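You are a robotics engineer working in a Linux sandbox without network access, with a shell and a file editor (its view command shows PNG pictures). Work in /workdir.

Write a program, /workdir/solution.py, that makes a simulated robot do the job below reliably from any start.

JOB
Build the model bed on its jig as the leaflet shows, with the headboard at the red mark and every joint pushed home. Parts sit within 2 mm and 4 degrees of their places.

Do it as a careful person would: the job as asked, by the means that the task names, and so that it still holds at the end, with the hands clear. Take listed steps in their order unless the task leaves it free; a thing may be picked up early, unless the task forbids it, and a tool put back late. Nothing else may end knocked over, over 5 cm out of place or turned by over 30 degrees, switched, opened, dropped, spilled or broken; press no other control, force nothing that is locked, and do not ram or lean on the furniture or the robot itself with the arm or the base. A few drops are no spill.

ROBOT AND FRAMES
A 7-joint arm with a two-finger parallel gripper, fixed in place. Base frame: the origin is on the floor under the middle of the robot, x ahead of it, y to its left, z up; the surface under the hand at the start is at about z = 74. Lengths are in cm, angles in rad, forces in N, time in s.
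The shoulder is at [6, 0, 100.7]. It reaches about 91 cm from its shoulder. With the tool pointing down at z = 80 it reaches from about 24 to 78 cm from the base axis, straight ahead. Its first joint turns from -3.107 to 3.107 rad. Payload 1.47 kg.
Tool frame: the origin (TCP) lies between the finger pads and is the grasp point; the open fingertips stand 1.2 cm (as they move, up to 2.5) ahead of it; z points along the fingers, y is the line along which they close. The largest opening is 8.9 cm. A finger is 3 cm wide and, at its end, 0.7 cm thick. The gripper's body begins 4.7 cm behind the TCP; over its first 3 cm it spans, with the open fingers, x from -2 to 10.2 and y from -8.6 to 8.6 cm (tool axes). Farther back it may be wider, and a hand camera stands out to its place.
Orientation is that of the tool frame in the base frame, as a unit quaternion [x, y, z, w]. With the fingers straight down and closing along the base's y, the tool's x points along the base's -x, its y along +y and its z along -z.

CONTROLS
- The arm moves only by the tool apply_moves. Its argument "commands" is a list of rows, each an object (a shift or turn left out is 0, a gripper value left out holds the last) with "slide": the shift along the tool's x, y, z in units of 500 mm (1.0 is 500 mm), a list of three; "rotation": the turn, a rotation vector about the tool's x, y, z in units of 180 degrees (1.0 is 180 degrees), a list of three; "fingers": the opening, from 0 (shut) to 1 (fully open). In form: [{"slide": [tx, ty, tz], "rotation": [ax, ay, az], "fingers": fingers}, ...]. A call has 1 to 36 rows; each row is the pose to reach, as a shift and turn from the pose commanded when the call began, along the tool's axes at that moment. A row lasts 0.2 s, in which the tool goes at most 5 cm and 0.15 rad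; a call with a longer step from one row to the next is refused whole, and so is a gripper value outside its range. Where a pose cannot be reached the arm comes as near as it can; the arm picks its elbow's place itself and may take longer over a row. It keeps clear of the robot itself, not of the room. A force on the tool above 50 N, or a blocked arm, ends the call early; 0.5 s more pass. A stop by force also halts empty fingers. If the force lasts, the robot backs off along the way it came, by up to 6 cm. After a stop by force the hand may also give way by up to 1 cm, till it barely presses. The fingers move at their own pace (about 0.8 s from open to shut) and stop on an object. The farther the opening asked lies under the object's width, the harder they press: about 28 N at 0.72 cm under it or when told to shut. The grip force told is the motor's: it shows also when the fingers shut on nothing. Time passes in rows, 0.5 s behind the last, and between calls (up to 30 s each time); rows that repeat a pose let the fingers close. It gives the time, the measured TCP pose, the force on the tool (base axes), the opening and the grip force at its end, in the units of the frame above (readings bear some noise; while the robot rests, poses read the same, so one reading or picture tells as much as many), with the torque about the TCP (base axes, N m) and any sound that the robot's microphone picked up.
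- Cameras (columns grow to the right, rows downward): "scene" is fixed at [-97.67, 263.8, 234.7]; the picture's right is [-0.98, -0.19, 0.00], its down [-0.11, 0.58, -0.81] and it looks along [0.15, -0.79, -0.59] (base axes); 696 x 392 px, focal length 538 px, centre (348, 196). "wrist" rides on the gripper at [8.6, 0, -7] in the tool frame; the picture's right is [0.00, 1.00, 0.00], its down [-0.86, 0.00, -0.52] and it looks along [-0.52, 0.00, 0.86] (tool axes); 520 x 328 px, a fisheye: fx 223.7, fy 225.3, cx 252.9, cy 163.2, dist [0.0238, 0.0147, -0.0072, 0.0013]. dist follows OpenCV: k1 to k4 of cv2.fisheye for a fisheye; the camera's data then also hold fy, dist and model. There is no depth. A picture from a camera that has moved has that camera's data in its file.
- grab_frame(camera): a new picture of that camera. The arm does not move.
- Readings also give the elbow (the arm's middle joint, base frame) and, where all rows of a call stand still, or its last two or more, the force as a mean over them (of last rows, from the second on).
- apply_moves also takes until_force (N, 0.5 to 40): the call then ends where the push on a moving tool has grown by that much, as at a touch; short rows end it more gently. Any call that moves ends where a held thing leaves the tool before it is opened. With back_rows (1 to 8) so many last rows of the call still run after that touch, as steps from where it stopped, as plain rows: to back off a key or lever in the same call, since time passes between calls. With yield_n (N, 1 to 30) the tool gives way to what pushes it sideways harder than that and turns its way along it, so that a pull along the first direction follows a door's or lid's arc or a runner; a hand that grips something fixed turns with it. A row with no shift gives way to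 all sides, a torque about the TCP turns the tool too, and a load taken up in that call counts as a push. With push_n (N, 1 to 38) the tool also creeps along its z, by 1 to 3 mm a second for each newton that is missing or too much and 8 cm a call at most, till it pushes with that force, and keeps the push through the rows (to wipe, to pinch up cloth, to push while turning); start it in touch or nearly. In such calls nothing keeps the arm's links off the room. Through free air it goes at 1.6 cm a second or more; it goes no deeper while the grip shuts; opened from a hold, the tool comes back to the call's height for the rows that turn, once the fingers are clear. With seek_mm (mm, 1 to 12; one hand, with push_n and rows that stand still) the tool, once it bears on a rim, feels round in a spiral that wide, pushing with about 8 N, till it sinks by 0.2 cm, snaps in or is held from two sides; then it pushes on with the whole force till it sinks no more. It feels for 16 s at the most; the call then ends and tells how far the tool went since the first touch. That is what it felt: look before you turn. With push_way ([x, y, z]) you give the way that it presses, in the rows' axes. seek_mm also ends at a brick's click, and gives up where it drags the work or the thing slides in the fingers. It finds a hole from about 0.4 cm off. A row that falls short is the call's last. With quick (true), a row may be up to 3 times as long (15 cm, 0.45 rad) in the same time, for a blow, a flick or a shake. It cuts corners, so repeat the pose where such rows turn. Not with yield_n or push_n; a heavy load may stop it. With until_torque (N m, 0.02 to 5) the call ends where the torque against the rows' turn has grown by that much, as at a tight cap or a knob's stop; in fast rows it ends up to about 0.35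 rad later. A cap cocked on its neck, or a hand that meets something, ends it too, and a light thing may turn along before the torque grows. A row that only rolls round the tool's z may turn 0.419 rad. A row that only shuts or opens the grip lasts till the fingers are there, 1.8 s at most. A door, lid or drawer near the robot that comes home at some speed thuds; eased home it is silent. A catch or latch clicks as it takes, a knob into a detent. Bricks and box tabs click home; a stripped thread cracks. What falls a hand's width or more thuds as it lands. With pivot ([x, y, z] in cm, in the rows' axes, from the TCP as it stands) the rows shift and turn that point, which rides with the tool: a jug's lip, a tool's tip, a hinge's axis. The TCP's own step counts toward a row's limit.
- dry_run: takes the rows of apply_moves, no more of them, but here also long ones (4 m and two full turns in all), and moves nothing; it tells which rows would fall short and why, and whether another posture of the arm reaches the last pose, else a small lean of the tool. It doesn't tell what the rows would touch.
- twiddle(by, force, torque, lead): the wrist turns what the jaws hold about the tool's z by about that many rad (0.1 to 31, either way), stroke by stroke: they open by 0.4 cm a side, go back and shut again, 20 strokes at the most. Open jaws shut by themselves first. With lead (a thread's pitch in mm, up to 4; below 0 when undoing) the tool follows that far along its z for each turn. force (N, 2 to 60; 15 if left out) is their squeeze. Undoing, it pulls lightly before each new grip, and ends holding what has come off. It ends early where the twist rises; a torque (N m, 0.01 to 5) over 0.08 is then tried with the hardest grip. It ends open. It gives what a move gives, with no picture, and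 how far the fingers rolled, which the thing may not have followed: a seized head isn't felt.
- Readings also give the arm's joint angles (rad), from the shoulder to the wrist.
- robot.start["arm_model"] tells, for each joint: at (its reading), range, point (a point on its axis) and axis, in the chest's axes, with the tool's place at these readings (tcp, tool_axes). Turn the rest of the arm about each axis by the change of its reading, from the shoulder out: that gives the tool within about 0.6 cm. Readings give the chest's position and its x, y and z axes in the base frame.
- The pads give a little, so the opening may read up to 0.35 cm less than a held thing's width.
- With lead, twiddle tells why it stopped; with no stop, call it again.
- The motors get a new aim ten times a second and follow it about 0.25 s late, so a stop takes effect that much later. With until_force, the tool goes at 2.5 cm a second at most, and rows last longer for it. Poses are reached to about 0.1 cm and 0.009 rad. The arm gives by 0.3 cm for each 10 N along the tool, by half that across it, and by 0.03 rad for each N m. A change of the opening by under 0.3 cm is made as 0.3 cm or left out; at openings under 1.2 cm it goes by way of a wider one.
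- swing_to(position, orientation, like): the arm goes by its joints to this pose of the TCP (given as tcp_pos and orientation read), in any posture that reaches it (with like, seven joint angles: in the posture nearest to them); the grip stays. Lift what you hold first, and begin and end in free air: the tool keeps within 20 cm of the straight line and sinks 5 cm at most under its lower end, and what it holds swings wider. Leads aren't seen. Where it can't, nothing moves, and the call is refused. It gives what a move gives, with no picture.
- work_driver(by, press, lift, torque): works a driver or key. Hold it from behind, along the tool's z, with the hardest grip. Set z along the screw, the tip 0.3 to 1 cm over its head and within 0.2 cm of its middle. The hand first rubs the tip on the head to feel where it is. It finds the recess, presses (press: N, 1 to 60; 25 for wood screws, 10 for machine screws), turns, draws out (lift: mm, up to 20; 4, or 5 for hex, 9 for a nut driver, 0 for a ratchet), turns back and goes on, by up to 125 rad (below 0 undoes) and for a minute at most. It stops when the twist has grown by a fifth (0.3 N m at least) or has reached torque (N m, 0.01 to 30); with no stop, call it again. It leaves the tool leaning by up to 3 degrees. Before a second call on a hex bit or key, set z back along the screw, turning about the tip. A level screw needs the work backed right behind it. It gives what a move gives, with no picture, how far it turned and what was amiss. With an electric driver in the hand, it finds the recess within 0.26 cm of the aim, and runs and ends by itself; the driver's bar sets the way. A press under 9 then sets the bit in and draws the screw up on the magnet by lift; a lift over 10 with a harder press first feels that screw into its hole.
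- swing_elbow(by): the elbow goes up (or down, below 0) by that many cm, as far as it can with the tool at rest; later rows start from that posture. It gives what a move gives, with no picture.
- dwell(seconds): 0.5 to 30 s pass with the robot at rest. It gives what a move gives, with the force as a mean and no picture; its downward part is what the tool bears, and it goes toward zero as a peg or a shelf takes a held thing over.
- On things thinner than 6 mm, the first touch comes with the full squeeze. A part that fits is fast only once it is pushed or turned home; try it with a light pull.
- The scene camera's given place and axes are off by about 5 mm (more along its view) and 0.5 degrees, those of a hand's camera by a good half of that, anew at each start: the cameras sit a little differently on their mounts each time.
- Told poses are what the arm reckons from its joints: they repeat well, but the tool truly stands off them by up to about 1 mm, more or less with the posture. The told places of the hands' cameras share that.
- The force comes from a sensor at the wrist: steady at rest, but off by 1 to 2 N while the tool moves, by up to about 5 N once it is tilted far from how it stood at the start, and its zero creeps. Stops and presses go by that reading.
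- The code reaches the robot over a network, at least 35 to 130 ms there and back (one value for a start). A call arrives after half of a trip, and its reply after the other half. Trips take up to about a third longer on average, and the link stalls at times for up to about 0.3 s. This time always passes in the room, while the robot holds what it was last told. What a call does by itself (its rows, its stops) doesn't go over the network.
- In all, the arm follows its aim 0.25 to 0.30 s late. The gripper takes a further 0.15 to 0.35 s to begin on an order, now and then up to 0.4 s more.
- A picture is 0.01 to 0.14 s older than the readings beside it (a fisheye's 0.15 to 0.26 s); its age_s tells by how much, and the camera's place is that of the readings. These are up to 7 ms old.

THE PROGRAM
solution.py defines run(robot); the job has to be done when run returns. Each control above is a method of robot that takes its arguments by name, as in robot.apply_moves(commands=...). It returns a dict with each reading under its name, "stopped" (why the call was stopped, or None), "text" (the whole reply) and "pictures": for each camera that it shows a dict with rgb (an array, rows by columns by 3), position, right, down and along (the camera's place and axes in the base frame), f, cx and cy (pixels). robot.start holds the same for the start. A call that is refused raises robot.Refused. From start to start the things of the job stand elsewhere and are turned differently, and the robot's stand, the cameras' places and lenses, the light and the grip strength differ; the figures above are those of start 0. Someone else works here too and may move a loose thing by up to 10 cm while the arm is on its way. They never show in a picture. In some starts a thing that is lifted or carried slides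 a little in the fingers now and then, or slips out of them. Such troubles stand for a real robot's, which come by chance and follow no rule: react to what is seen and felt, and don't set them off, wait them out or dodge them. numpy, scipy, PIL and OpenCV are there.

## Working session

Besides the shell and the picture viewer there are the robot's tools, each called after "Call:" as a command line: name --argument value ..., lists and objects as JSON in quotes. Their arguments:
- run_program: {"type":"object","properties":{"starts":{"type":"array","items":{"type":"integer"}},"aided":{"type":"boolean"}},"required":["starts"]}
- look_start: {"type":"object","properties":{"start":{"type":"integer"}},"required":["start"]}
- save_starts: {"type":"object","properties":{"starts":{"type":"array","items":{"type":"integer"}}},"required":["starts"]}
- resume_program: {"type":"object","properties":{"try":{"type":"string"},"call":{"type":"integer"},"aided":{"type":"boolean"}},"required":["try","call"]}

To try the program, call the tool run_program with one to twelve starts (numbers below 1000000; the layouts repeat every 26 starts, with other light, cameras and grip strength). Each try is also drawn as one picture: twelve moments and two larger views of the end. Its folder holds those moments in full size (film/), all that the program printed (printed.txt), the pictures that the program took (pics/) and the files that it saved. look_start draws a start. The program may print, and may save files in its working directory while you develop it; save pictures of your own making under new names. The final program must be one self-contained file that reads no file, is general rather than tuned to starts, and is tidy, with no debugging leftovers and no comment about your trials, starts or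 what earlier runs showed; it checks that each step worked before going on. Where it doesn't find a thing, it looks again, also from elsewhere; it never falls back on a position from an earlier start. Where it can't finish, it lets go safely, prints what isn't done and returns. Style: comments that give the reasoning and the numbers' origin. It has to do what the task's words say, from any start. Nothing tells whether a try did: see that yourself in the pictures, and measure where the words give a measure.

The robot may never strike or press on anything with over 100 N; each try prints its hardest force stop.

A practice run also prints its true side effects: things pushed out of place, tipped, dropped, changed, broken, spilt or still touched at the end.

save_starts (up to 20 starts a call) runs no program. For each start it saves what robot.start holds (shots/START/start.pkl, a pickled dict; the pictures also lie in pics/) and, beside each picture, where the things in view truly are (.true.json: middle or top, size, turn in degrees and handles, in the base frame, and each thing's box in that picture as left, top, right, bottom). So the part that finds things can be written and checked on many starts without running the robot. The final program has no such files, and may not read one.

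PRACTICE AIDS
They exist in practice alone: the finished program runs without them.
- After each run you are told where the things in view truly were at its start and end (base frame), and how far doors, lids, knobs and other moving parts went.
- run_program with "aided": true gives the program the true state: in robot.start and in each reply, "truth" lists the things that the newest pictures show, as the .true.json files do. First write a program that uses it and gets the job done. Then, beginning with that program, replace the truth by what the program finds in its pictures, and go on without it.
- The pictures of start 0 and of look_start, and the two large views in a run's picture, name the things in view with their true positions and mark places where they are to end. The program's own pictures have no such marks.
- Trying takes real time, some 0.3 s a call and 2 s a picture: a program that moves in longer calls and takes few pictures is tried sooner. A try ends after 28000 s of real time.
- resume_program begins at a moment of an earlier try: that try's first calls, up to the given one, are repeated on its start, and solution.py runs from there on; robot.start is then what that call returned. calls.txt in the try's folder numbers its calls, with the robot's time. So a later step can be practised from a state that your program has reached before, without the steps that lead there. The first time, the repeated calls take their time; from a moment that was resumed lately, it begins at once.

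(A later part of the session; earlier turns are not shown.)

```bash
cd /workdir && ls -la dev dev/src && cat dev/mk.sh && wc -l dev/src/*.py
```

```text
dev:
total 5704
drwxr-xr-x 4 agent agent    4096 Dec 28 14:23 .
drwxr-xr-x 7 agent agent    4096 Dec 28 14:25 ..
-rw-r--r-- 1 agent agent 1602543 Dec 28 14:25 a.png
-rw-r--r-- 1 agent agent 3173914 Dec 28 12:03 b.png
-rw-r--r-- 1 agent agent    1658 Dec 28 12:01 cam.py
-rw-r--r-- 1 agent agent    1619 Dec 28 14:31 ck.py
-rw-r--r-- 1 agent agent    2296 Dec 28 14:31 common.py
-rw-r--r-- 1 agent agent    1397 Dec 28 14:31 dbg.py
-rw-r--r-- 1 agent agent  439136 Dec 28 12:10 dims.pkl
-rw-r--r-- 1 agent agent    4614 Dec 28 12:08 dims.py
-rw-r--r-- 1 agent agent    4348 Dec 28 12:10 fit0.py
-rw-r--r-- 1 agent agent    3647 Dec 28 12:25 found0.pkl
-rw-r--r-- 1 agent agent    3647 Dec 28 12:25 found1.pkl
-rw-r--r-- 1 agent agent    3647 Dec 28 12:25 found2.pkl
-rw-r--r-- 1 agent agent    3647 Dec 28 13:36 found3.pkl
-rw-r--r-- 1 agent agent    3647 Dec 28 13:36 found4.pkl
-rw-r--r-- 1 agent agent    3647 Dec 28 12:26 found5.pkl
-rw-r--r-- 1 agent agent    3647 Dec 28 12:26 found6.pkl
-rw-r--r-- 1 agent agent    3647 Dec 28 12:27 found7.pkl
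-rw-r--r-- 1 agent agent    3647 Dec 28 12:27 found8.pkl
-rw-r--r-- 1 agent agent    3647 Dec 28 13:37 found9.pkl
-rw-r--r-- 1 agent agent    1183 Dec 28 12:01 kin.py
-rw-r--r-- 1 agent agent  174468 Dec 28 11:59 lay.png
-rw-r--r-- 1 agent agent    1578 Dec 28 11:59 layouts.py
-rw-r--r-- 1 agent agent    1518 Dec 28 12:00 lib0.py
-rwxr-xr-x 1 agent agent     116 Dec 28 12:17 mk.sh
-rw-r--r-- 1 agent agent    1249 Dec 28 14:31 mkres.py
-rw-r--r-- 1 agent agent   24041 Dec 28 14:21 room0.npz
-rw-r--r-- 1 agent agent   24035 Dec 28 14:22 room1.npz
-rw-r--r-- 1 agent agent   19233 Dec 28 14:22 room2.npz
-rw-r--r-- 1 agent agent   23427 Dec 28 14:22 room3.npz
-rw-r--r-- 1 agent agent   28576 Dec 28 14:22 room4.npz
-rw-r--r-- 1 agent agent   17540 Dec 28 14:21 room5.npz
-rw-r--r-- 1 agent agent   24076 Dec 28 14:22 room6.npz
-rw-r--r-- 1 agent agent   25401 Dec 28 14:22 room7.npz
-rw-r--r-- 1 agent agent   18832 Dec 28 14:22 room8.npz
-rw-r--r-- 1 agent agent   22337 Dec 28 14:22 room9.npz
-rw-r--r-- 1 agent agent     658 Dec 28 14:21 sn.py
drwxr-xr-x 2 agent agent    4096 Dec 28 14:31 src
drwxr-xr-x 2 agent agent    4096 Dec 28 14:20 src_012
-rw-r--r-- 1 agent agent   35473 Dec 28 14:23 state.py
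-rw-r--r-- 1 agent agent    1192 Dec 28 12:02 sv.py
-rw-r--r-- 1 agent agent    1375 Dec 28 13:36 t.py
-rw-r--r-- 1 agent agent     616 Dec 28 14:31 t.tmp.py
-rw-r--r-- 1 agent agent     668 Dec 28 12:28 t2.py
-rw-r--r-- 1 agent agent     440 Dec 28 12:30 t3.py
-rw-r--r-- 1 agent agent    1697 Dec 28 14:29 t4.py
-rw-r--r-- 1 agent agent     472 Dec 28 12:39 t5.py
-rw-r--r-- 1 agent agent     474 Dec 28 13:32 t6.py
-rw-r--r-- 1 agent agent     493 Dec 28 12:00 vw.py
-rw-r--r-- 1 agent agent    1503 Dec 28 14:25 x_drag.py
-rw-r--r-- 1 agent agent     302 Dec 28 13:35 x_run.py
-rw-r--r-- 1 agent agent     920 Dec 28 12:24 x_survey.py

dev/src:
total 112
drwxr-xr-x 2 agent agent  4096 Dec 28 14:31 .
drwxr-xr-x 4 agent agent  4096 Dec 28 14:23 ..
-rw-r--r-- 1 agent agent  2034 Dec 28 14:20 10_geom.py
-rw-r--r-- 1 agent agent  8406 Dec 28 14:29 20_parts.py
-rw-r--r-- 1 agent agent 10121 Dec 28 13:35 30_vision.py
-rw-r--r-- 1 agent agent 10856 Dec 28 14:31 35_find.py
-rw-r--r-- 1 agent agent  7357 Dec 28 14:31 40_arm.py
-rw-r--r-- 1 agent agent  4709 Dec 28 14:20 45_room.py
-rw-r--r-- 1 agent agent 13230 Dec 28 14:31 50_plan.py
-rw-r--r-- 1 agent agent 26195 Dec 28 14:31 60_build.py
-rw-r--r-- 1 agent agent   452 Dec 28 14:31 70_run.py
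#!/bin/bash
cd /workdir; cat dev/src/*.py "$@" > solution.py; python3 -m py_compile solution.py; rm -rf __pycache__
   72 dev/src/10_geom.py
  171 dev/src/20_parts.py
  194 dev/src/30_vision.py
  207 dev/src/35_find.py
  149 dev/src/40_arm.py
   79 dev/src/45_room.py
  216 dev/src/50_plan.py
  482 dev/src/60_build.py
   11 dev/src/70_run.py
 1581 total
```

```bash
cd /workdir && cat dev/src/00*.py dev/src/10_geom.py dev/src/20_parts.py
```

```text
import collections
import functools
import itertools

import cv2
import numpy as np
from scipy.spatial.transform import Rotation


# ----------------------------------------------------------------------------------------------
# Rigid transforms: 4 x 4 matrices, lengths in cm, angles in rad
# ----------------------------------------------------------------------------------------------

def frame(axes=np.eye(3), origin=(0, 0, 0)):
    pose = np.eye(4)
    pose[:3, :3], pose[:3, 3] = axes, origin
    return pose


def shift(x=0.0, y=0.0, z=0.0):
    return frame(origin=(x, y, z))


def turn(x=0.0, y=0.0, z=0.0):
    return frame(Rotation.from_rotvec((x, y, z)).as_matrix())


def inverse(pose):
    return frame(pose[:3, :3].T, -pose[:3, :3].T @ pose[:3, 3])


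def carry(pose, points):
    return np.asarray(points, float) @ pose[:3, :3].T + pose[:3, 3]


def twist(pose):
    """Shift and rotation vector of a transform, as six numbers."""
    return np.r_[pose[:3, 3], Rotation.from_matrix(pose[:3, :3]).as_rotvec()]


def untwist(six):
    return shift(*six[:3]) @ turn(*six[3:])


def unit(vectors):
    vectors = np.asarray(vectors, float)
    return vectors / (np.linalg.norm(vectors, axis=-1, keepdims=True) + 1e-12)


def wrap(angle):
    return (angle + np.pi) % (2 * np.pi) - np.pi


def corners(low, high):
    return np.array(list(itertools.product(*zip(low, high))), float)


def lattice(low, high, spacing):
    """Points on the faces of a box."""
    ticks = [np.linspace(a, b, int(np.ceil((b - a) / spacing)) + 1) for a, b in zip(low, high)]
    points = np.stack(np.meshgrid(*ticks), -1).reshape(-1, 3)
    return points[(np.isclose(points, low) | np.isclose(points, high)).any(1)]


QUARTER_TURNS = sorted(np.round(Rotation.create_group("O").as_matrix()) + 0.0, key=lambda axes: -np.trace(axes))


def tool_pose(position, yaw, lean=0.0):
    """The tool with its camera side towards yaw; lean swings the fingertips that way too."""
    return shift(*position) @ turn(z=yaw) @ turn(y=-lean) @ turn(x=np.pi)


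# ----------------------------------------------------------------------------------------------
# The kit. Sizes are measured on the parts. A part's frame has its origin in the middle of its
# underside as it sits in the bed, x along it and z up; one-sided pockets open towards +y.
# ----------------------------------------------------------------------------------------------

class Shape:
    """A block with rectangular cuts: its solid cells, and points along its edges."""

    SPACING = 0.3

    def __init__(self, wood, size, cuts=()):
        self.wood, self.size = wood, np.array(size, float)
        self.low, self.high = self.size * (-0.5, -0.5, 0), self.size * (0.5, 0.5, 1)
        self.centre = (self.low + self.high) / 2
        cuts = [np.clip(np.array(cut, float).T, self.low, self.high) for cut in cuts]
        planes = [np.unique(np.round([self.low[a], self.high[a], *(v for c in cuts for v in c[:, a])], 4))
                  for a in range(3)]
        middles = np.stack(np.meshgrid(*[(p[1:] + p[:-1]) / 2 for p in planes], indexing="ij"), -1)
        solid = np.ones(middles.shape[:3], bool)
        for low, high in cuts:
            solid &= ~((middles > low) & (middles < high)).all(-1)
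        self.cells = self._cells(planes, solid)
        self.points, self.tangents = self._edges(planes, solid)
        # The quarter turns, sorted by how the part then looks; the first lot leaves it as it is.
        looks = {}
        for axes in QUARTER_TURNS:
            look = np.round((self.points - self.centre) @ axes.T, 3)
            looks.setdefault(frozenset(map(tuple, look)), []).append(frame(axes) @ shift(*-self.centre))
        self.attitudes = [same[0] for same in looks.values()]
        self.symmetries = [shift(*self.centre) @ pose for pose in next(iter(looks.values()))]

    def solid(self, points):
        points = points[..., None, :]
        return ((points > self.cells[:, 0]) & (points < self.cells[:, 1])).all(-1).any(-1)

    def extent(self, pose):
        return np.abs(pose[:3, :3]) @ self.size

    @staticmethod
    def _cells(planes, solid):
        """The solid as few boxes, each grown along x, y and z in turn."""
        left, cells = solid.copy(), []
        while left.any():
            low = np.argwhere(left)[0]
            high = low + 1
            for axis in range(3):
                while high[axis] < solid.shape[axis]:
                    wider = high + np.eye(3, dtype=int)[axis]
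                    if not solid[tuple(map(slice, low, wider))].all():
                        break
                    high = wider
            left[tuple(map(slice, low, high))] = False
            cells.append([[planes[a][index[a]] for a in range(3)] for index in (low, high)])
        return np.array(cells)

    def _edges(self, planes, solid):
        """A grid line is an edge where one or three of the four cells round it are solid."""
        points, tangents = [], []
        for a in range(3):
            b, c = (a + 1) % 3, (a + 2) % 3
            grid = np.pad(solid, 1).transpose(a, b, c).astype(int)
            around = grid[:, :-1, :-1] + grid[:, 1:, :-1] + grid[:, :-1, 1:] + grid[:, 1:, 1:]
            for i, j, k in np.argwhere(around % 2):
                start, end = planes[a][i - 1], planes[a][i]
                count = max(1, round((end - start) / self.SPACING))
                for share in (np.arange(count) + 0.5) / count:
                    points.append(np.roll([start + share * (end - start), planes[b][j], planes[c][k]], a))
                    tangents.append(np.eye(3)[a])
        return np.array(points), np.array(tangents)


def about(middle, width):
    return middle - width / 2, middle + width / 2


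THROUGH = (-99, 99)
SLOT = 1.29                 # every slot for a 1.2 cm rail: under half a millimetre of play a side
LEG_X, LEG_Y = 11.5, 8.5    # the legs, from the middle of the jig; x points to the red mark
MARK_X = 13.7
POST_Y = 5.5
SLAT_PITCH = 3.8
POCKET_FLOOR = 1.0          # above the bench

LAPS = [(about(x, SLOT), THROUGH, (-1, 1.3)) for x in (-LEG_Y, LEG_Y)]
BEAM_POCKET = [(about(0, SLOT), (-0.11, 1), (0.6, 9))]
WAISTS = [(about(x, 2.1), y, THROUGH) for x in (-POST_Y, POST_Y) for y in ((-1, -0.4), (0.4, 1))]
SHAPES = {
    "jig": Shape("pale", (29.6, 22.6, 1.8),
                 [(about(x, 3.3), about(y, 3.3), (POCKET_FLOOR, 9))
                  for x in (-LEG_X, LEG_X) for y in (-LEG_Y, LEG_Y)]),
    "leg": Shape("cherry", (3.2, 3.2, 5.6),
                 [(about(0, SLOT), THROUGH, (3, 9)), (THROUGH, about(0, SLOT), (3, 9))]),
    "side rail": Shape("cherry", (28.2, 1.2, 2.6),
                       [(about(x, SLOT), THROUGH, (1.3, 9)) for x in (-LEG_X, LEG_X)]
                       + [(about(k * SLAT_PITCH, 1.7), (-0.11, 1), (2, 9)) for k in range(-2, 3)]),
    "foot rail": Shape("cherry", (22.2, 1.2, 2.6), LAPS + BEAM_POCKET),
    "head rail": Shape("cherry", (22.2, 1.2, 2.6), LAPS + BEAM_POCKET
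                       + [(about(x, 2.1), THROUGH, (2, 9)) for x in (-POST_Y, POST_Y)]),
    "beam": Shape("pale", (23.1, 1.2, 1.4)),
    "slat": Shape("pale", (17.1, 1.6, 1.0)),
    "post": Shape("cherry", (2.0, 2.4, 11.2),
                  [(THROUGH, about(0, SLOT), (-1, 1.8)), (THROUGH, about(0, 0.88), (3.4, 99))]),
    "cherry plank": Shape("cherry", (20.6, 1.2, 2.4), WAISTS),
    "dark plank": Shape("dark", (20.6, 1.2, 2.4), WAISTS),
    "cap": Shape("cherry", (21.6, 3.4, 1.4), [(about(x, 2.1), about(0, 2.5), (-1, 0.6)) for x in (-POST_Y, POST_Y)]),
}


Step = collections.namedtuple("Step", "name kind seat entry")
RAIL_Z = POCKET_FLOOR + 3.0
ACROSS = turn(z=np.pi / 2)

# The leaflet's steps in their order: the part, its seat on the jig, and how far it slides in.
STEPS = (
    [Step(f"{end} leg, {side}", "leg", shift(x, y, POCKET_FLOOR), 1.8 - POCKET_FLOOR)
     for side, y in (("right", -LEG_Y), ("left", LEG_Y)) for end, x in (("foot", -LEG_X), ("head", LEG_X))]
    + [Step("right side rail", "side rail", shift(0, -LEG_Y, RAIL_Z), 2.6),
       Step("left side rail", "side rail", shift(0, LEG_Y, RAIL_Z) @ turn(z=np.pi), 2.6),
       Step("foot rail", "foot rail", shift(-LEG_X, 0, RAIL_Z) @ inverse(ACROSS), 2.6),
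       Step("head rail", "head rail", shift(LEG_X, 0, RAIL_Z) @ ACROSS, 2.6),
       Step("centre beam", "beam", shift(0, 0, RAIL_Z + 0.6), 2.0)]
    + [Step(f"slat {k + 3}", "slat", shift(k * SLAT_PITCH, 0, RAIL_Z + 2.0) @ ACROSS, 0.6) for k in range(-2, 3)]
    + [Step(f"{side} post", "post", shift(LEG_X, y, RAIL_Z + 0.2) @ ACROSS, 2.4)
       for side, y in (("right", -POST_Y), ("left", POST_Y))]
    + [Step(f"plank {k + 1}", f"{wood} plank", shift(LEG_X, 0, RAIL_Z + 3.6 + 2.4 * k) @ ACROSS, 7.8 - 2.4 * k)
       for k, wood in enumerate(("cherry", "dark", "cherry"))]
    + [Step("cap", "cap", shift(LEG_X, 0, RAIL_Z + 10.8) @ ACROSS, 0.6)])


class Thing:
    """One piece of the kit and where it is believed to be."""

    def __init__(self, kind, pose):
        self.kind, self.shape, self.pose = kind, SHAPES[kind], pose
        self.blocked_grips = []

    @property
    def centre(self):
        return carry(self.pose, self.shape.centre)

    @property
    def lengthwise(self):
        return self.pose[:3, self.shape.size.argmax()]

    def corners(self):
        return carry(self.pose, corners(self.shape.low, self.shape.high))

    def distance(self, points):
        """From the points to the thing's outer block."""
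        local = carry(inverse(self.pose), points)
        return np.linalg.norm(local - np.clip(local, self.shape.low, self.shape.high), axis=-1)

    def hides(self, points, eye):
        """Which of the points it hides from the eye."""
        back = inverse(self.pose)
        start = carry(back, points)
        rate = 1 / (carry(back, eye) - start + 1e-9)

        def inside(low, high, start, rate):
            one, two = (low - start) * rate, (high - start) * rate
            return np.maximum(one, two).min(-1).clip(max=1) - np.minimum(one, two).max(-1).clip(min=0)

        # A sight line has to run through wood for a little way: a point on an edge only grazes it.
        hidden = inside(self.shape.low, self.shape.high, start, rate) > 2e-3
        cells = self.shape.cells
        if len(cells) > 1 and hidden.any():
            depth = inside(cells[:, 0], cells[:, 1], start[hidden, None], rate[hidden, None])
            hidden[hidden] = (depth > 2e-3).any(1)
        return hidden

cat: 'dev/src/00*.py': No such file or directory
```

```bash
cd /workdir && cat dev/src/30_vision.py dev/src/35_find.py
```

```text
# ----------------------------------------------------------------------------------------------
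# Seeing: the wrist camera, and fitting the parts' edges to its pictures
# ----------------------------------------------------------------------------------------------

FULL_OPENING = 8.88


def tip_reach(opening):
    """How far the fingertips stand ahead of the TCP: they swing on 5.5 cm links, from the given
    1.2 cm when open to the given 2.5 cm when nearly shut."""
    return np.sqrt(5.5 ** 2 - (3.55 - (FULL_OPENING - opening) / 2) ** 2) - 3.0


def finger_boxes(opening):
    """Pad, rib, knuckle and links of both fingers, as (low, high) in the tool frame."""
    tip, inner = tip_reach(opening), opening / 2
    boxes = []
    for half_width, thick, first, last in ((1.5, 0.7, 0, 4), (0.7, 1.2, 1.8, 4), (1.9, 2.2, 4, 7)):
        for side in (-1, 1):
            near, far = sorted((side * inner, side * (inner + thick)))
            boxes.append(((-half_width, near, tip - last), (half_width, far, tip - first)))
    return boxes


class Camera:
    """The fisheye and its place on the tool."""

    def __init__(self, picture, tool):
        self.focal = np.array([picture["f"], picture["fy"]])
        self.middle = np.array([picture["cx"], picture["cy"]])
        self.bend = np.r_[np.array(picture["dist"])[::-1], 1]
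        axes = np.array([picture["right"], picture["down"], picture["along"]]).T
        self.told = inverse(tool) @ frame(Rotation.from_matrix(axes).as_matrix(), picture["position"])
        self.mount = self.told.copy()

    def project(self, local):
        radius = np.hypot(local[..., 0], local[..., 1]) + 1e-9
        angle = np.minimum(np.arctan2(radius, local[..., 2]), 1.6)
        scale = angle * np.polyval(self.bend, angle ** 2) / radius
        return local[..., :2] * scale[..., None] * self.focal + self.middle

    def rays(self, pixels):
        flat = (pixels - self.middle) / self.focal
        angle = radius = np.linalg.norm(flat, axis=-1, keepdims=True) + 1e-9
        for _ in range(8):
            angle = radius / np.polyval(self.bend, angle ** 2)
        return np.concatenate([flat / radius * np.sin(angle), np.cos(angle)], -1)


class View:
    """A picture, the tool's pose when it was taken, and which pixels show the room."""

    def __init__(self, camera, rgb, tool, opening):
        self.camera, self.tool, self.opening = camera, tool.copy(), opening
        self.image = rgb.astype(np.float32)
        self.slack = np.zeros(6)    # fitted error of the tool's reading, in the camera's axes
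        blocked = np.zeros(rgb.shape[:2], np.uint8)
        for low, high in finger_boxes(opening):
            outline = camera.project(carry(inverse(camera.mount), corners(low, high)))
            cv2.fillConvexPoly(blocked, cv2.convexHull(np.round(outline).astype(np.int32)), 1)
        rows, columns = np.indices(blocked.shape)
        # The image circle ends 1.13 focal lengths out; links and housing fill the lowest rows.
        across, down = (columns - camera.middle[0]) / camera.focal[0], (rows - camera.middle[1]) / camera.focal[1]
        blocked[(np.hypot(across, down) > 1.12) | (down > 0.58)] = 1
        blocked[(down > 0.4) & (np.abs(across) > opening / 22) & (np.abs(across) < 0.8)] = 1
        blocked[[0, -1]] = blocked[:, [0, -1]] = 1
        self.free = cv2.dilate(blocked, np.ones((7, 7), np.uint8)) == 0

    @property
    def pose(self):
        return self.tool @ self.camera.mount @ untwist(self.slack)

    def pixels(self, points):
        return self.camera.project(carry(inverse(self.pose), points))

    def shows(self, pixels):
        index = np.clip(np.round(pixels).astype(int), 0, np.array(self.free.shape[::-1]) - 1)
        return self.free[index[..., 1], index[..., 0]]

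    def colours(self, pixels, how=cv2.INTER_LINEAR):
        """The picture at a two-dimensional array of pixels."""
        return cv2.remap(self.image, pixels.astype(np.float32), None, how, borderMode=cv2.BORDER_REPLICATE)

    def visible(self, points, scene):
        seen = self.shows(self.pixels(points))
        eye = self.pose[:3, 3]
        for thing in scene:
            if seen.any():
                seen[seen] = ~thing.hides(points[seen], eye)
        return seen

    def edges(self, points, tangents, reach):
        """Look across each edge point, up to reach pixels to both sides, for the colour step that
        is most likely it. Gives the pixels found, their distances and how clear the steps are."""
        pixels = self.pixels(points)
        along = self.pixels(points + 0.01 * tangents) - pixels
        end_on = np.linalg.norm(along, axis=1) < 0.025
        along = unit(along)
        across = along[:, ::-1] * (-1, 1)
        offsets = np.arange(-reach - 1, reach + 1.01, 0.5)
        line = pixels[:, None] + offsets[:, None] * across[:, None]
        profile = sum(self.colours(line + k * along[:, None], cv2.INTER_CUBIC) for k in (-1.2, 0, 1.2)) / 3
        # Steps count against the local brightness, so that shadow and exposure do not matter.
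        steps = np.linalg.norm(profile[:, 2:] - profile[:, :-2], axis=2)
        steps /= np.linalg.norm(profile.mean(1), axis=1, keepdims=True) + 20
        before, peak, after, offsets = steps[:, :-2], steps[:, 1:-1], steps[:, 2:], offsets[2:-2]
        score = np.where((peak >= before) & (peak > after), peak * np.exp(-0.5 * (offsets / reach) ** 2), 0)
        best = np.arange(len(points)), score.argmax(1)
        bulge = np.minimum(before[best] - 2 * peak[best] + after[best], -1e-9)
        offset = offsets[best[1]] + np.clip(0.25 * (before[best] - after[best]) / bulge, -0.5, 0.5)
        # Wood grain makes steps of about 0.02 per pixel, a good edge 0.1 or more.
        clarity = np.where((score[best] > 0.02) & ~end_on, np.minimum(peak[best] / 0.1, 1), 0)
        return pixels + offset[:, None] * across, offset, clarity


class Body:
    """Things that a fit moves as one. The give is how far they may be off (one standard deviation
    for each of three shifts and three turns) about the anchor, along the anchor's axes."""

    def __init__(self, things, give, anchor=None):
        self.things, self.give = things, np.array(give, float)
        self.anchor = shift(*things[0].centre) if anchor is None else anchor
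        self.moved = np.zeros(6)
        self.origins = [thing.pose for thing in things]

    def nudge(self, step):
        self.moved += step
        motion = self.anchor @ untwist(self.moved) @ inverse(self.anchor)
        for thing, origin in zip(self.things, self.origins):
            thing.pose = motion @ origin


def sightings(view, thing, scene):
    """The thing's edge points that the view should show, and their directions."""
    points = carry(thing.pose, thing.shape.points)
    seen = view.visible(points, scene)
    return points[seen], thing.shape.tangents[seen] @ thing.pose[:3, :3].T


def fit(views, bodies, scene, reaches, calibrate=False):
    """Move the bodies till their edges lie on those in the views: one robust Gauss-Newton step
    for each search reach (pixels). With calibrate, the camera's mount and the errors of the
    tool's readings are fitted too. Returns each body's remaining standard deviations."""
    camera = views[0].camera
    give = [body.give for body in bodies]
    if calibrate:
        # The mount is told to about 3 mm and 0.3 degrees; readings differ by some 0.3 mm.
        give += [(0.4,) * 3 + (0.006,) * 3] + [(0.03,) * 3 + (0.001,) * 3] * len(views)
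    stiffness = 1 / np.concatenate(give) ** 2
    mount_index = 6 * len(bodies)
    sighted = {}
    for round_, reach in enumerate(reaches):
        normal, slope = np.diag(stiffness), np.zeros(len(stiffness))
        for v, view in enumerate(views):
            eye = view.pose
            for b, body in enumerate(bodies):
                for thing in body.things:
                    if round_ % 3 == 0:
                        sighted[v, thing] = view.visible(carry(thing.pose, thing.shape.points), scene)
                    seen = sighted[v, thing]
                    if not seen.any():
                        continue
                    points = carry(thing.pose, thing.shape.points[seen])
                    tangents = thing.shape.tangents[seen] @ thing.pose[:3, :3].T
                    found, _, clarity = view.edges(points, tangents, reach)
                    # The miss, in pixels, of each point from the plane through the found edge.
                    sight = points - eye[:3, 3]
                    plane = unit(np.cross(camera.rays(found) @ eye[:3, :3].T, tangents))
                    plane *= camera.focal[0] / np.linalg.norm(sight, axis=1, keepdims=True)
                    miss = (plane * sight).sum(1)
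                    weight = clarity / (1 + (miss / (reach / 4)) ** 2) ** 2
                    axes = body.anchor[:3, :3]
                    rates = [plane @ axes, np.cross(points - body.anchor[:3, 3], plane) @ axes]
                    index = list(range(6 * b, 6 * b + 6))
                    if calibrate:
                        rates += [-plane @ eye[:3, :3], np.cross(plane, sight) @ eye[:3, :3]] * 2
                        index += [*range(mount_index, mount_index + 6),
                                  *range(mount_index + 6 * v + 6, mount_index + 6 * v + 12)]
                    rates = np.hstack(rates)
                    normal[np.ix_(index, index)] += rates.T @ (rates * weight[:, None])
                    slope[index] += rates.T @ (weight * miss)
        state = [body.moved for body in bodies]
        if calibrate:
            state += [twist(inverse(camera.told) @ camera.mount)] + [view.slack for view in views]
        step = -np.linalg.solve(normal, slope + stiffness * np.concatenate(state)).reshape(-1, 6)
        for body, part in zip(bodies, step):
            body.nudge(part)
        if calibrate:
            camera.mount = camera.mount @ untwist(step[len(bodies)])
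            for view, part in zip(views, step[len(bodies) + 1:]):
                view.slack = view.slack + part
    return np.sqrt(np.diag(np.linalg.inv(normal)))[:mount_index].reshape(-1, 6)


# ----------------------------------------------------------------------------------------------
# Finding things: a plan of the bench suggests places, and the edges in the pictures decide
# ----------------------------------------------------------------------------------------------

BENCH_AREA = (20, -60), (96, 80)    # all of the bench that the arm can reach


def tints(rgb):
    """Redness, yellowness and lightness as logarithms: light and colour cast only add to them."""
    red, green, blue = np.moveaxis(np.log(rgb + 8), -1, 0)
    return np.stack([red - green, green - blue, green], -1)


class Plan:
    """The views redrawn as one picture from straight above, on a level plane."""

    CELL = 0.2

    def __init__(self, views, low, high, height):
        self.low, self.height = np.array(low, float), height
        x, y = np.meshgrid(*(np.arange(a, b, self.CELL) for a, b in zip(low, high)))
        grid = np.stack([x, y, np.full_like(x, height)], -1)
        total, weights, least_red = 0, 1e-12, np.full(x.shape, 9.0)
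        for view in views:
            sight = view.pose[:3, 3] - grid
            steep = unit(sight)[..., 2]
            pixels = view.pixels(grid)
            usable = view.shows(pixels) & (steep > 0.55)
            tint = tints(view.colours(pixels))
            weight = usable * steep ** 8
            total, weights = total + tint * weight[..., None], weights + weight
            least_red = np.where(usable, np.minimum(least_red, tint[..., 0]), least_red)
        self.seen = least_red < 9
        mean = total / weights[..., None]
        self.bare = np.median(mean[self.seen], axis=0)
        self.tint = np.where(self.seen[..., None], mean - self.bare, 0).astype(np.float32)
        self.unexplained = self.seen.astype(np.uint8)
        # A cell that looks red from every side lies in a part, not behind one.
        self.red = np.where(self.seen, least_red - self.bare[0], 0).astype(np.float32)

    def wood(self, wood):
        """About 1 on that wood and 0 on the bench. The limits lie half way between the woods'
        tints: redness 0.3 and more for cherry, 0.15 for the dark plank and 1 for the mark."""
        redness, yellowness, lightness = np.moveaxis(self.tint, -1, 0)
        if wood == "mark":
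            return np.clip((redness - 0.55) / 0.3, 0, 1)
        if wood == "cherry":
            return np.clip((self.red - 0.05) / 0.2, 0, 1)
        if wood == "dark":
            return np.clip(self.red / 0.1, 0, 1) * np.clip(-lightness / 0.4 - 1, 0, 1)
        # Pale wood is only a little lighter than the bench, so it is told from what lies round it.
        ridge = cv2.morphologyEx(cv2.blur(lightness + 1.5 * yellowness, (3, 3)), cv2.MORPH_TOPHAT, np.ones((13, 13)))
        return np.clip((ridge - 0.04) / 0.2, 0, 1) * (self.red < 0.1)

    def erase(self, thing):
        outline = np.round((thing.corners()[:, :2] - self.low) / self.CELL).astype(np.int32)
        cv2.fillConvexPoly(self.unexplained, cv2.convexHull(outline), 0)

    def bars(self, wood, length, width, count):
        """The best places for a bar of that wood and size, as (score, x, y, yaw)."""
        image = (self.wood(wood) * cv2.erode(self.unexplained, np.ones((3, 3)))).astype(np.float32)
        side = int(np.hypot(*image.shape))
        half_length, half_width = length / 2 / self.CELL, width / 2 / self.CELL

        def mean(picture, along, across, at=(0, 0)):
            box = cv2.blur(picture, (int(along) | 1, int(across) | 1))
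            return [np.roll(box, (round(k * at[1]), round(k * at[0])), (0, 1)) for k in (-1, 1)]

        best, yaws = np.zeros(image.shape, np.float32), np.zeros(image.shape)
        # From one yaw to the next, the bar's ends move by half a centimetre.
        for yaw in np.arange(0, np.pi, min(1 / length, 0.15)):
            warp = cv2.getRotationMatrix2D(np.array(image.shape[::-1]) / 2, np.degrees(yaw), 1)
            warp[:, 2] += (side - np.array(image.shape[::-1])) / 2
            level = cv2.warpAffine(image, warp, (side, side))
            inner = mean(level, 2 * half_length - 2, 2 * half_width - 2)[0]
            flanks = mean(level, 2 * half_length, 3, (0, half_width + 3))
            tips = mean(level, 7, 2 * half_width - 2, (half_length - 5, 0))
            beyond = mean(level, 3, 2 * half_width - 2, (half_length + 3, 0))
            score = (inner - np.maximum(*flanks) / 2 - np.minimum(*flanks) / 2) / 2 + (sum(tips) - sum(beyond)) / 4
            score = np.minimum(score, 1.5 * (inner - np.minimum(*flanks)))
            score = cv2.warpAffine(score, warp, image.shape[::-1], flags=cv2.WARP_INVERSE_MAP | cv2.INTER_LINEAR)
            yaws[score > best] = yaw
            best = np.maximum(best, score)
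        peaks = np.argwhere((best > 0.2) & (best == cv2.dilate(best, np.ones((9, 9)))))
        found = [(best[r, c], *(self.low + self.CELL * np.array([c, r])), yaws[r, c]) for r, c in peaks]
        return sorted(found, reverse=True)[:count]


def rests(kind, any_way=False):
    """The ways a part can lie with its longer side along x: as the kit is laid out, or on any face."""
    shape = SHAPES[kind]
    return [attitude for attitude in shape.attitudes if shape.extent(attitude)[0] >= shape.extent(attitude)[1]
            and (any_way or (abs(attitude[2, 0]) if kind == "post" else attitude[2, 2]) == 1)]


def nearest_views(views, thing, count):
    """The views that show most of the thing, largest."""
    points = carry(thing.pose, thing.shape.points[::7])

    def worth(view):
        return (view.shows(view.pixels(points)) / ((points - view.pose[:3, 3]) ** 2).sum(1)).sum()
    return sorted(views, key=worth, reverse=True)[:count]


def evidence(views, thing, scene):
    """How many of the thing's edge points lie on an edge in the views, and how many should:
    each for the edges along the part and for those across it, which alone show a lengthwise shift."""
    found, expected = np.zeros(2), np.zeros(2)
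    for view in views:
        points, tangents = sightings(view, thing, scene)
        if len(points):
            _, offset, clarity = view.edges(points, tangents, 2)
            across = (np.abs(tangents @ thing.lengthwise) < 0.5).astype(int)
            found += np.bincount(across, np.sqrt(clarity) * np.exp(-0.5 * (offset / 0.7) ** 2), 2)
            expected += np.bincount(across, minlength=2)
    return found, expected


def merit(views, thing, scene):
    """The evidence beyond chance: a wrong guess meets some edge about three times in ten."""
    found, expected = evidence(views, thing, scene)
    return (found - 0.3 * expected).sum()


def borne_out(views, thing, scene):
    """A right pose meets 70 to 95 in a hundred of its edges, fewer of the short ones across."""
    found, expected = evidence(views, thing, scene)
    return found.sum() > 0.5 * expected.sum() + 5 and found[1] >= 0.35 * expected[1] - 1


def gone(views, thing, scene):
    """Whether the views show the thing's place well, and no more of its edges than chance would."""
    found, expected = evidence(views, thing, scene)
    return expected.sum() > 100 and found.sum() < 0.38 * expected.sum()


def refine(views, thing, scene, give, anchor=None):
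    """Fit one thing, also trying shifts along its length that are too long for a fit to catch."""
    fit(views, [Body([thing], give, anchor)], scene, (8, 6, 4, 3, 2))
    start, scores = thing.pose, {}
    for slide in np.arange(-12, 13) * 0.125:
        thing.pose = shift(*(slide * thing.lengthwise)) @ start
        found, expected = evidence(views, thing, scene)
        scores[slide] = found[1] - 0.3 * expected[1] - abs(slide)
    thing.pose = shift(*(max(scores, key=scores.get) * thing.lengthwise)) @ start
    fit(views, [Body([thing], give, anchor)], scene, (3, 2, 2))


LYING = (1, 1, 0.01, 0.001, 0.001, 0.1)     # the give of a part that lies on something level


def overlap(one, other):
    """Whether two things would run into each other by more than a fit can be off."""
    for a, b in ((one, other), (other, one)):
        core = carry(a.pose, a.shape.centre + (a.shape.points - a.shape.centre) * (1 - 0.6 / a.shape.size))
        if b.shape.solid(carry(inverse(b.pose), core)).any():
            return True
    return False


def search(views, plan, floor, wanted, scene, any_way=False):
    """Find the wanted kinds of part (a list, with repeats) lying at the height of floor, among
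    the known things of the scene. The best borne out are taken first; their marks are then wiped
    off the plan, so that fainter ones come up in the next pass."""
    wanted, found, tried = list(wanted), [], {}
    for thing in scene:
        if thing.corners()[:, 2].max() > floor + 0.3:
            plan.erase(thing)
    for _ in range(4):
        for kind in set(wanted):
            shape = SHAPES[kind]
            for number, attitude in enumerate(rests(kind, any_way)):
                length, width, height = shape.extent(attitude)
                for _, x, y, yaw in plan.bars(shape.wood, length, width, wanted.count(kind) + 3):
                    key = kind, number, round(x, 1), round(y, 1)
                    if key not in tried:
                        thing = Thing(kind, shift(x, y, floor + height / 2) @ turn(z=yaw) @ attitude)
                        near = nearest_views(views, thing, 6)
                        around = [thing] + [t for t in scene + found if t.distance(thing.centre) < 20]
                        fit(near, [Body([thing], LYING)], around, (6, 5, 4, 3, 2, 2))
                        tried[key] = thing, merit(near, thing, around), borne_out(near, thing, around)
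        before = len(found)
        for thing, _, good in sorted(tried.values(), key=lambda guess: -guess[1]):
            if good and thing.kind in wanted and not any(overlap(thing, other) for other in scene + found):
                wanted.remove(thing.kind)
                found.append(thing)
                plan.erase(thing)
        if not wanted or len(found) == before:
            break
    return found


def find_jig(views, bench):
    """The jig, by its red mark; fitting it also tells the camera's true place on the tool."""
    best, best_merit = None, 0
    for _, x, y, yaw in Plan(views, *BENCH_AREA, bench + SHAPES["jig"].size[2]).bars("mark", 10, 1.6, 3):
        for side in (-1, 1):
            jig = Thing("jig", shift(x, y, bench) @ turn(z=yaw + side * np.pi / 2) @ shift(x=-MARK_X))
            near = nearest_views(views, jig, 8)
            fit(near, [Body([jig], (1, 1, 0.5, 0.001, 0.001, 0.1))], [jig], (12, 10, 8, 6, 5, 4, 3))
            # Till the camera's place is known, the views disagree and the edges fit only loosely.
            found, expected = evidence(near, jig, [jig])
            if (found - 0.15 * expected).sum() > best_merit:
                best, best_merit = jig, (found - 0.15 * expected).sum()
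    return best
```

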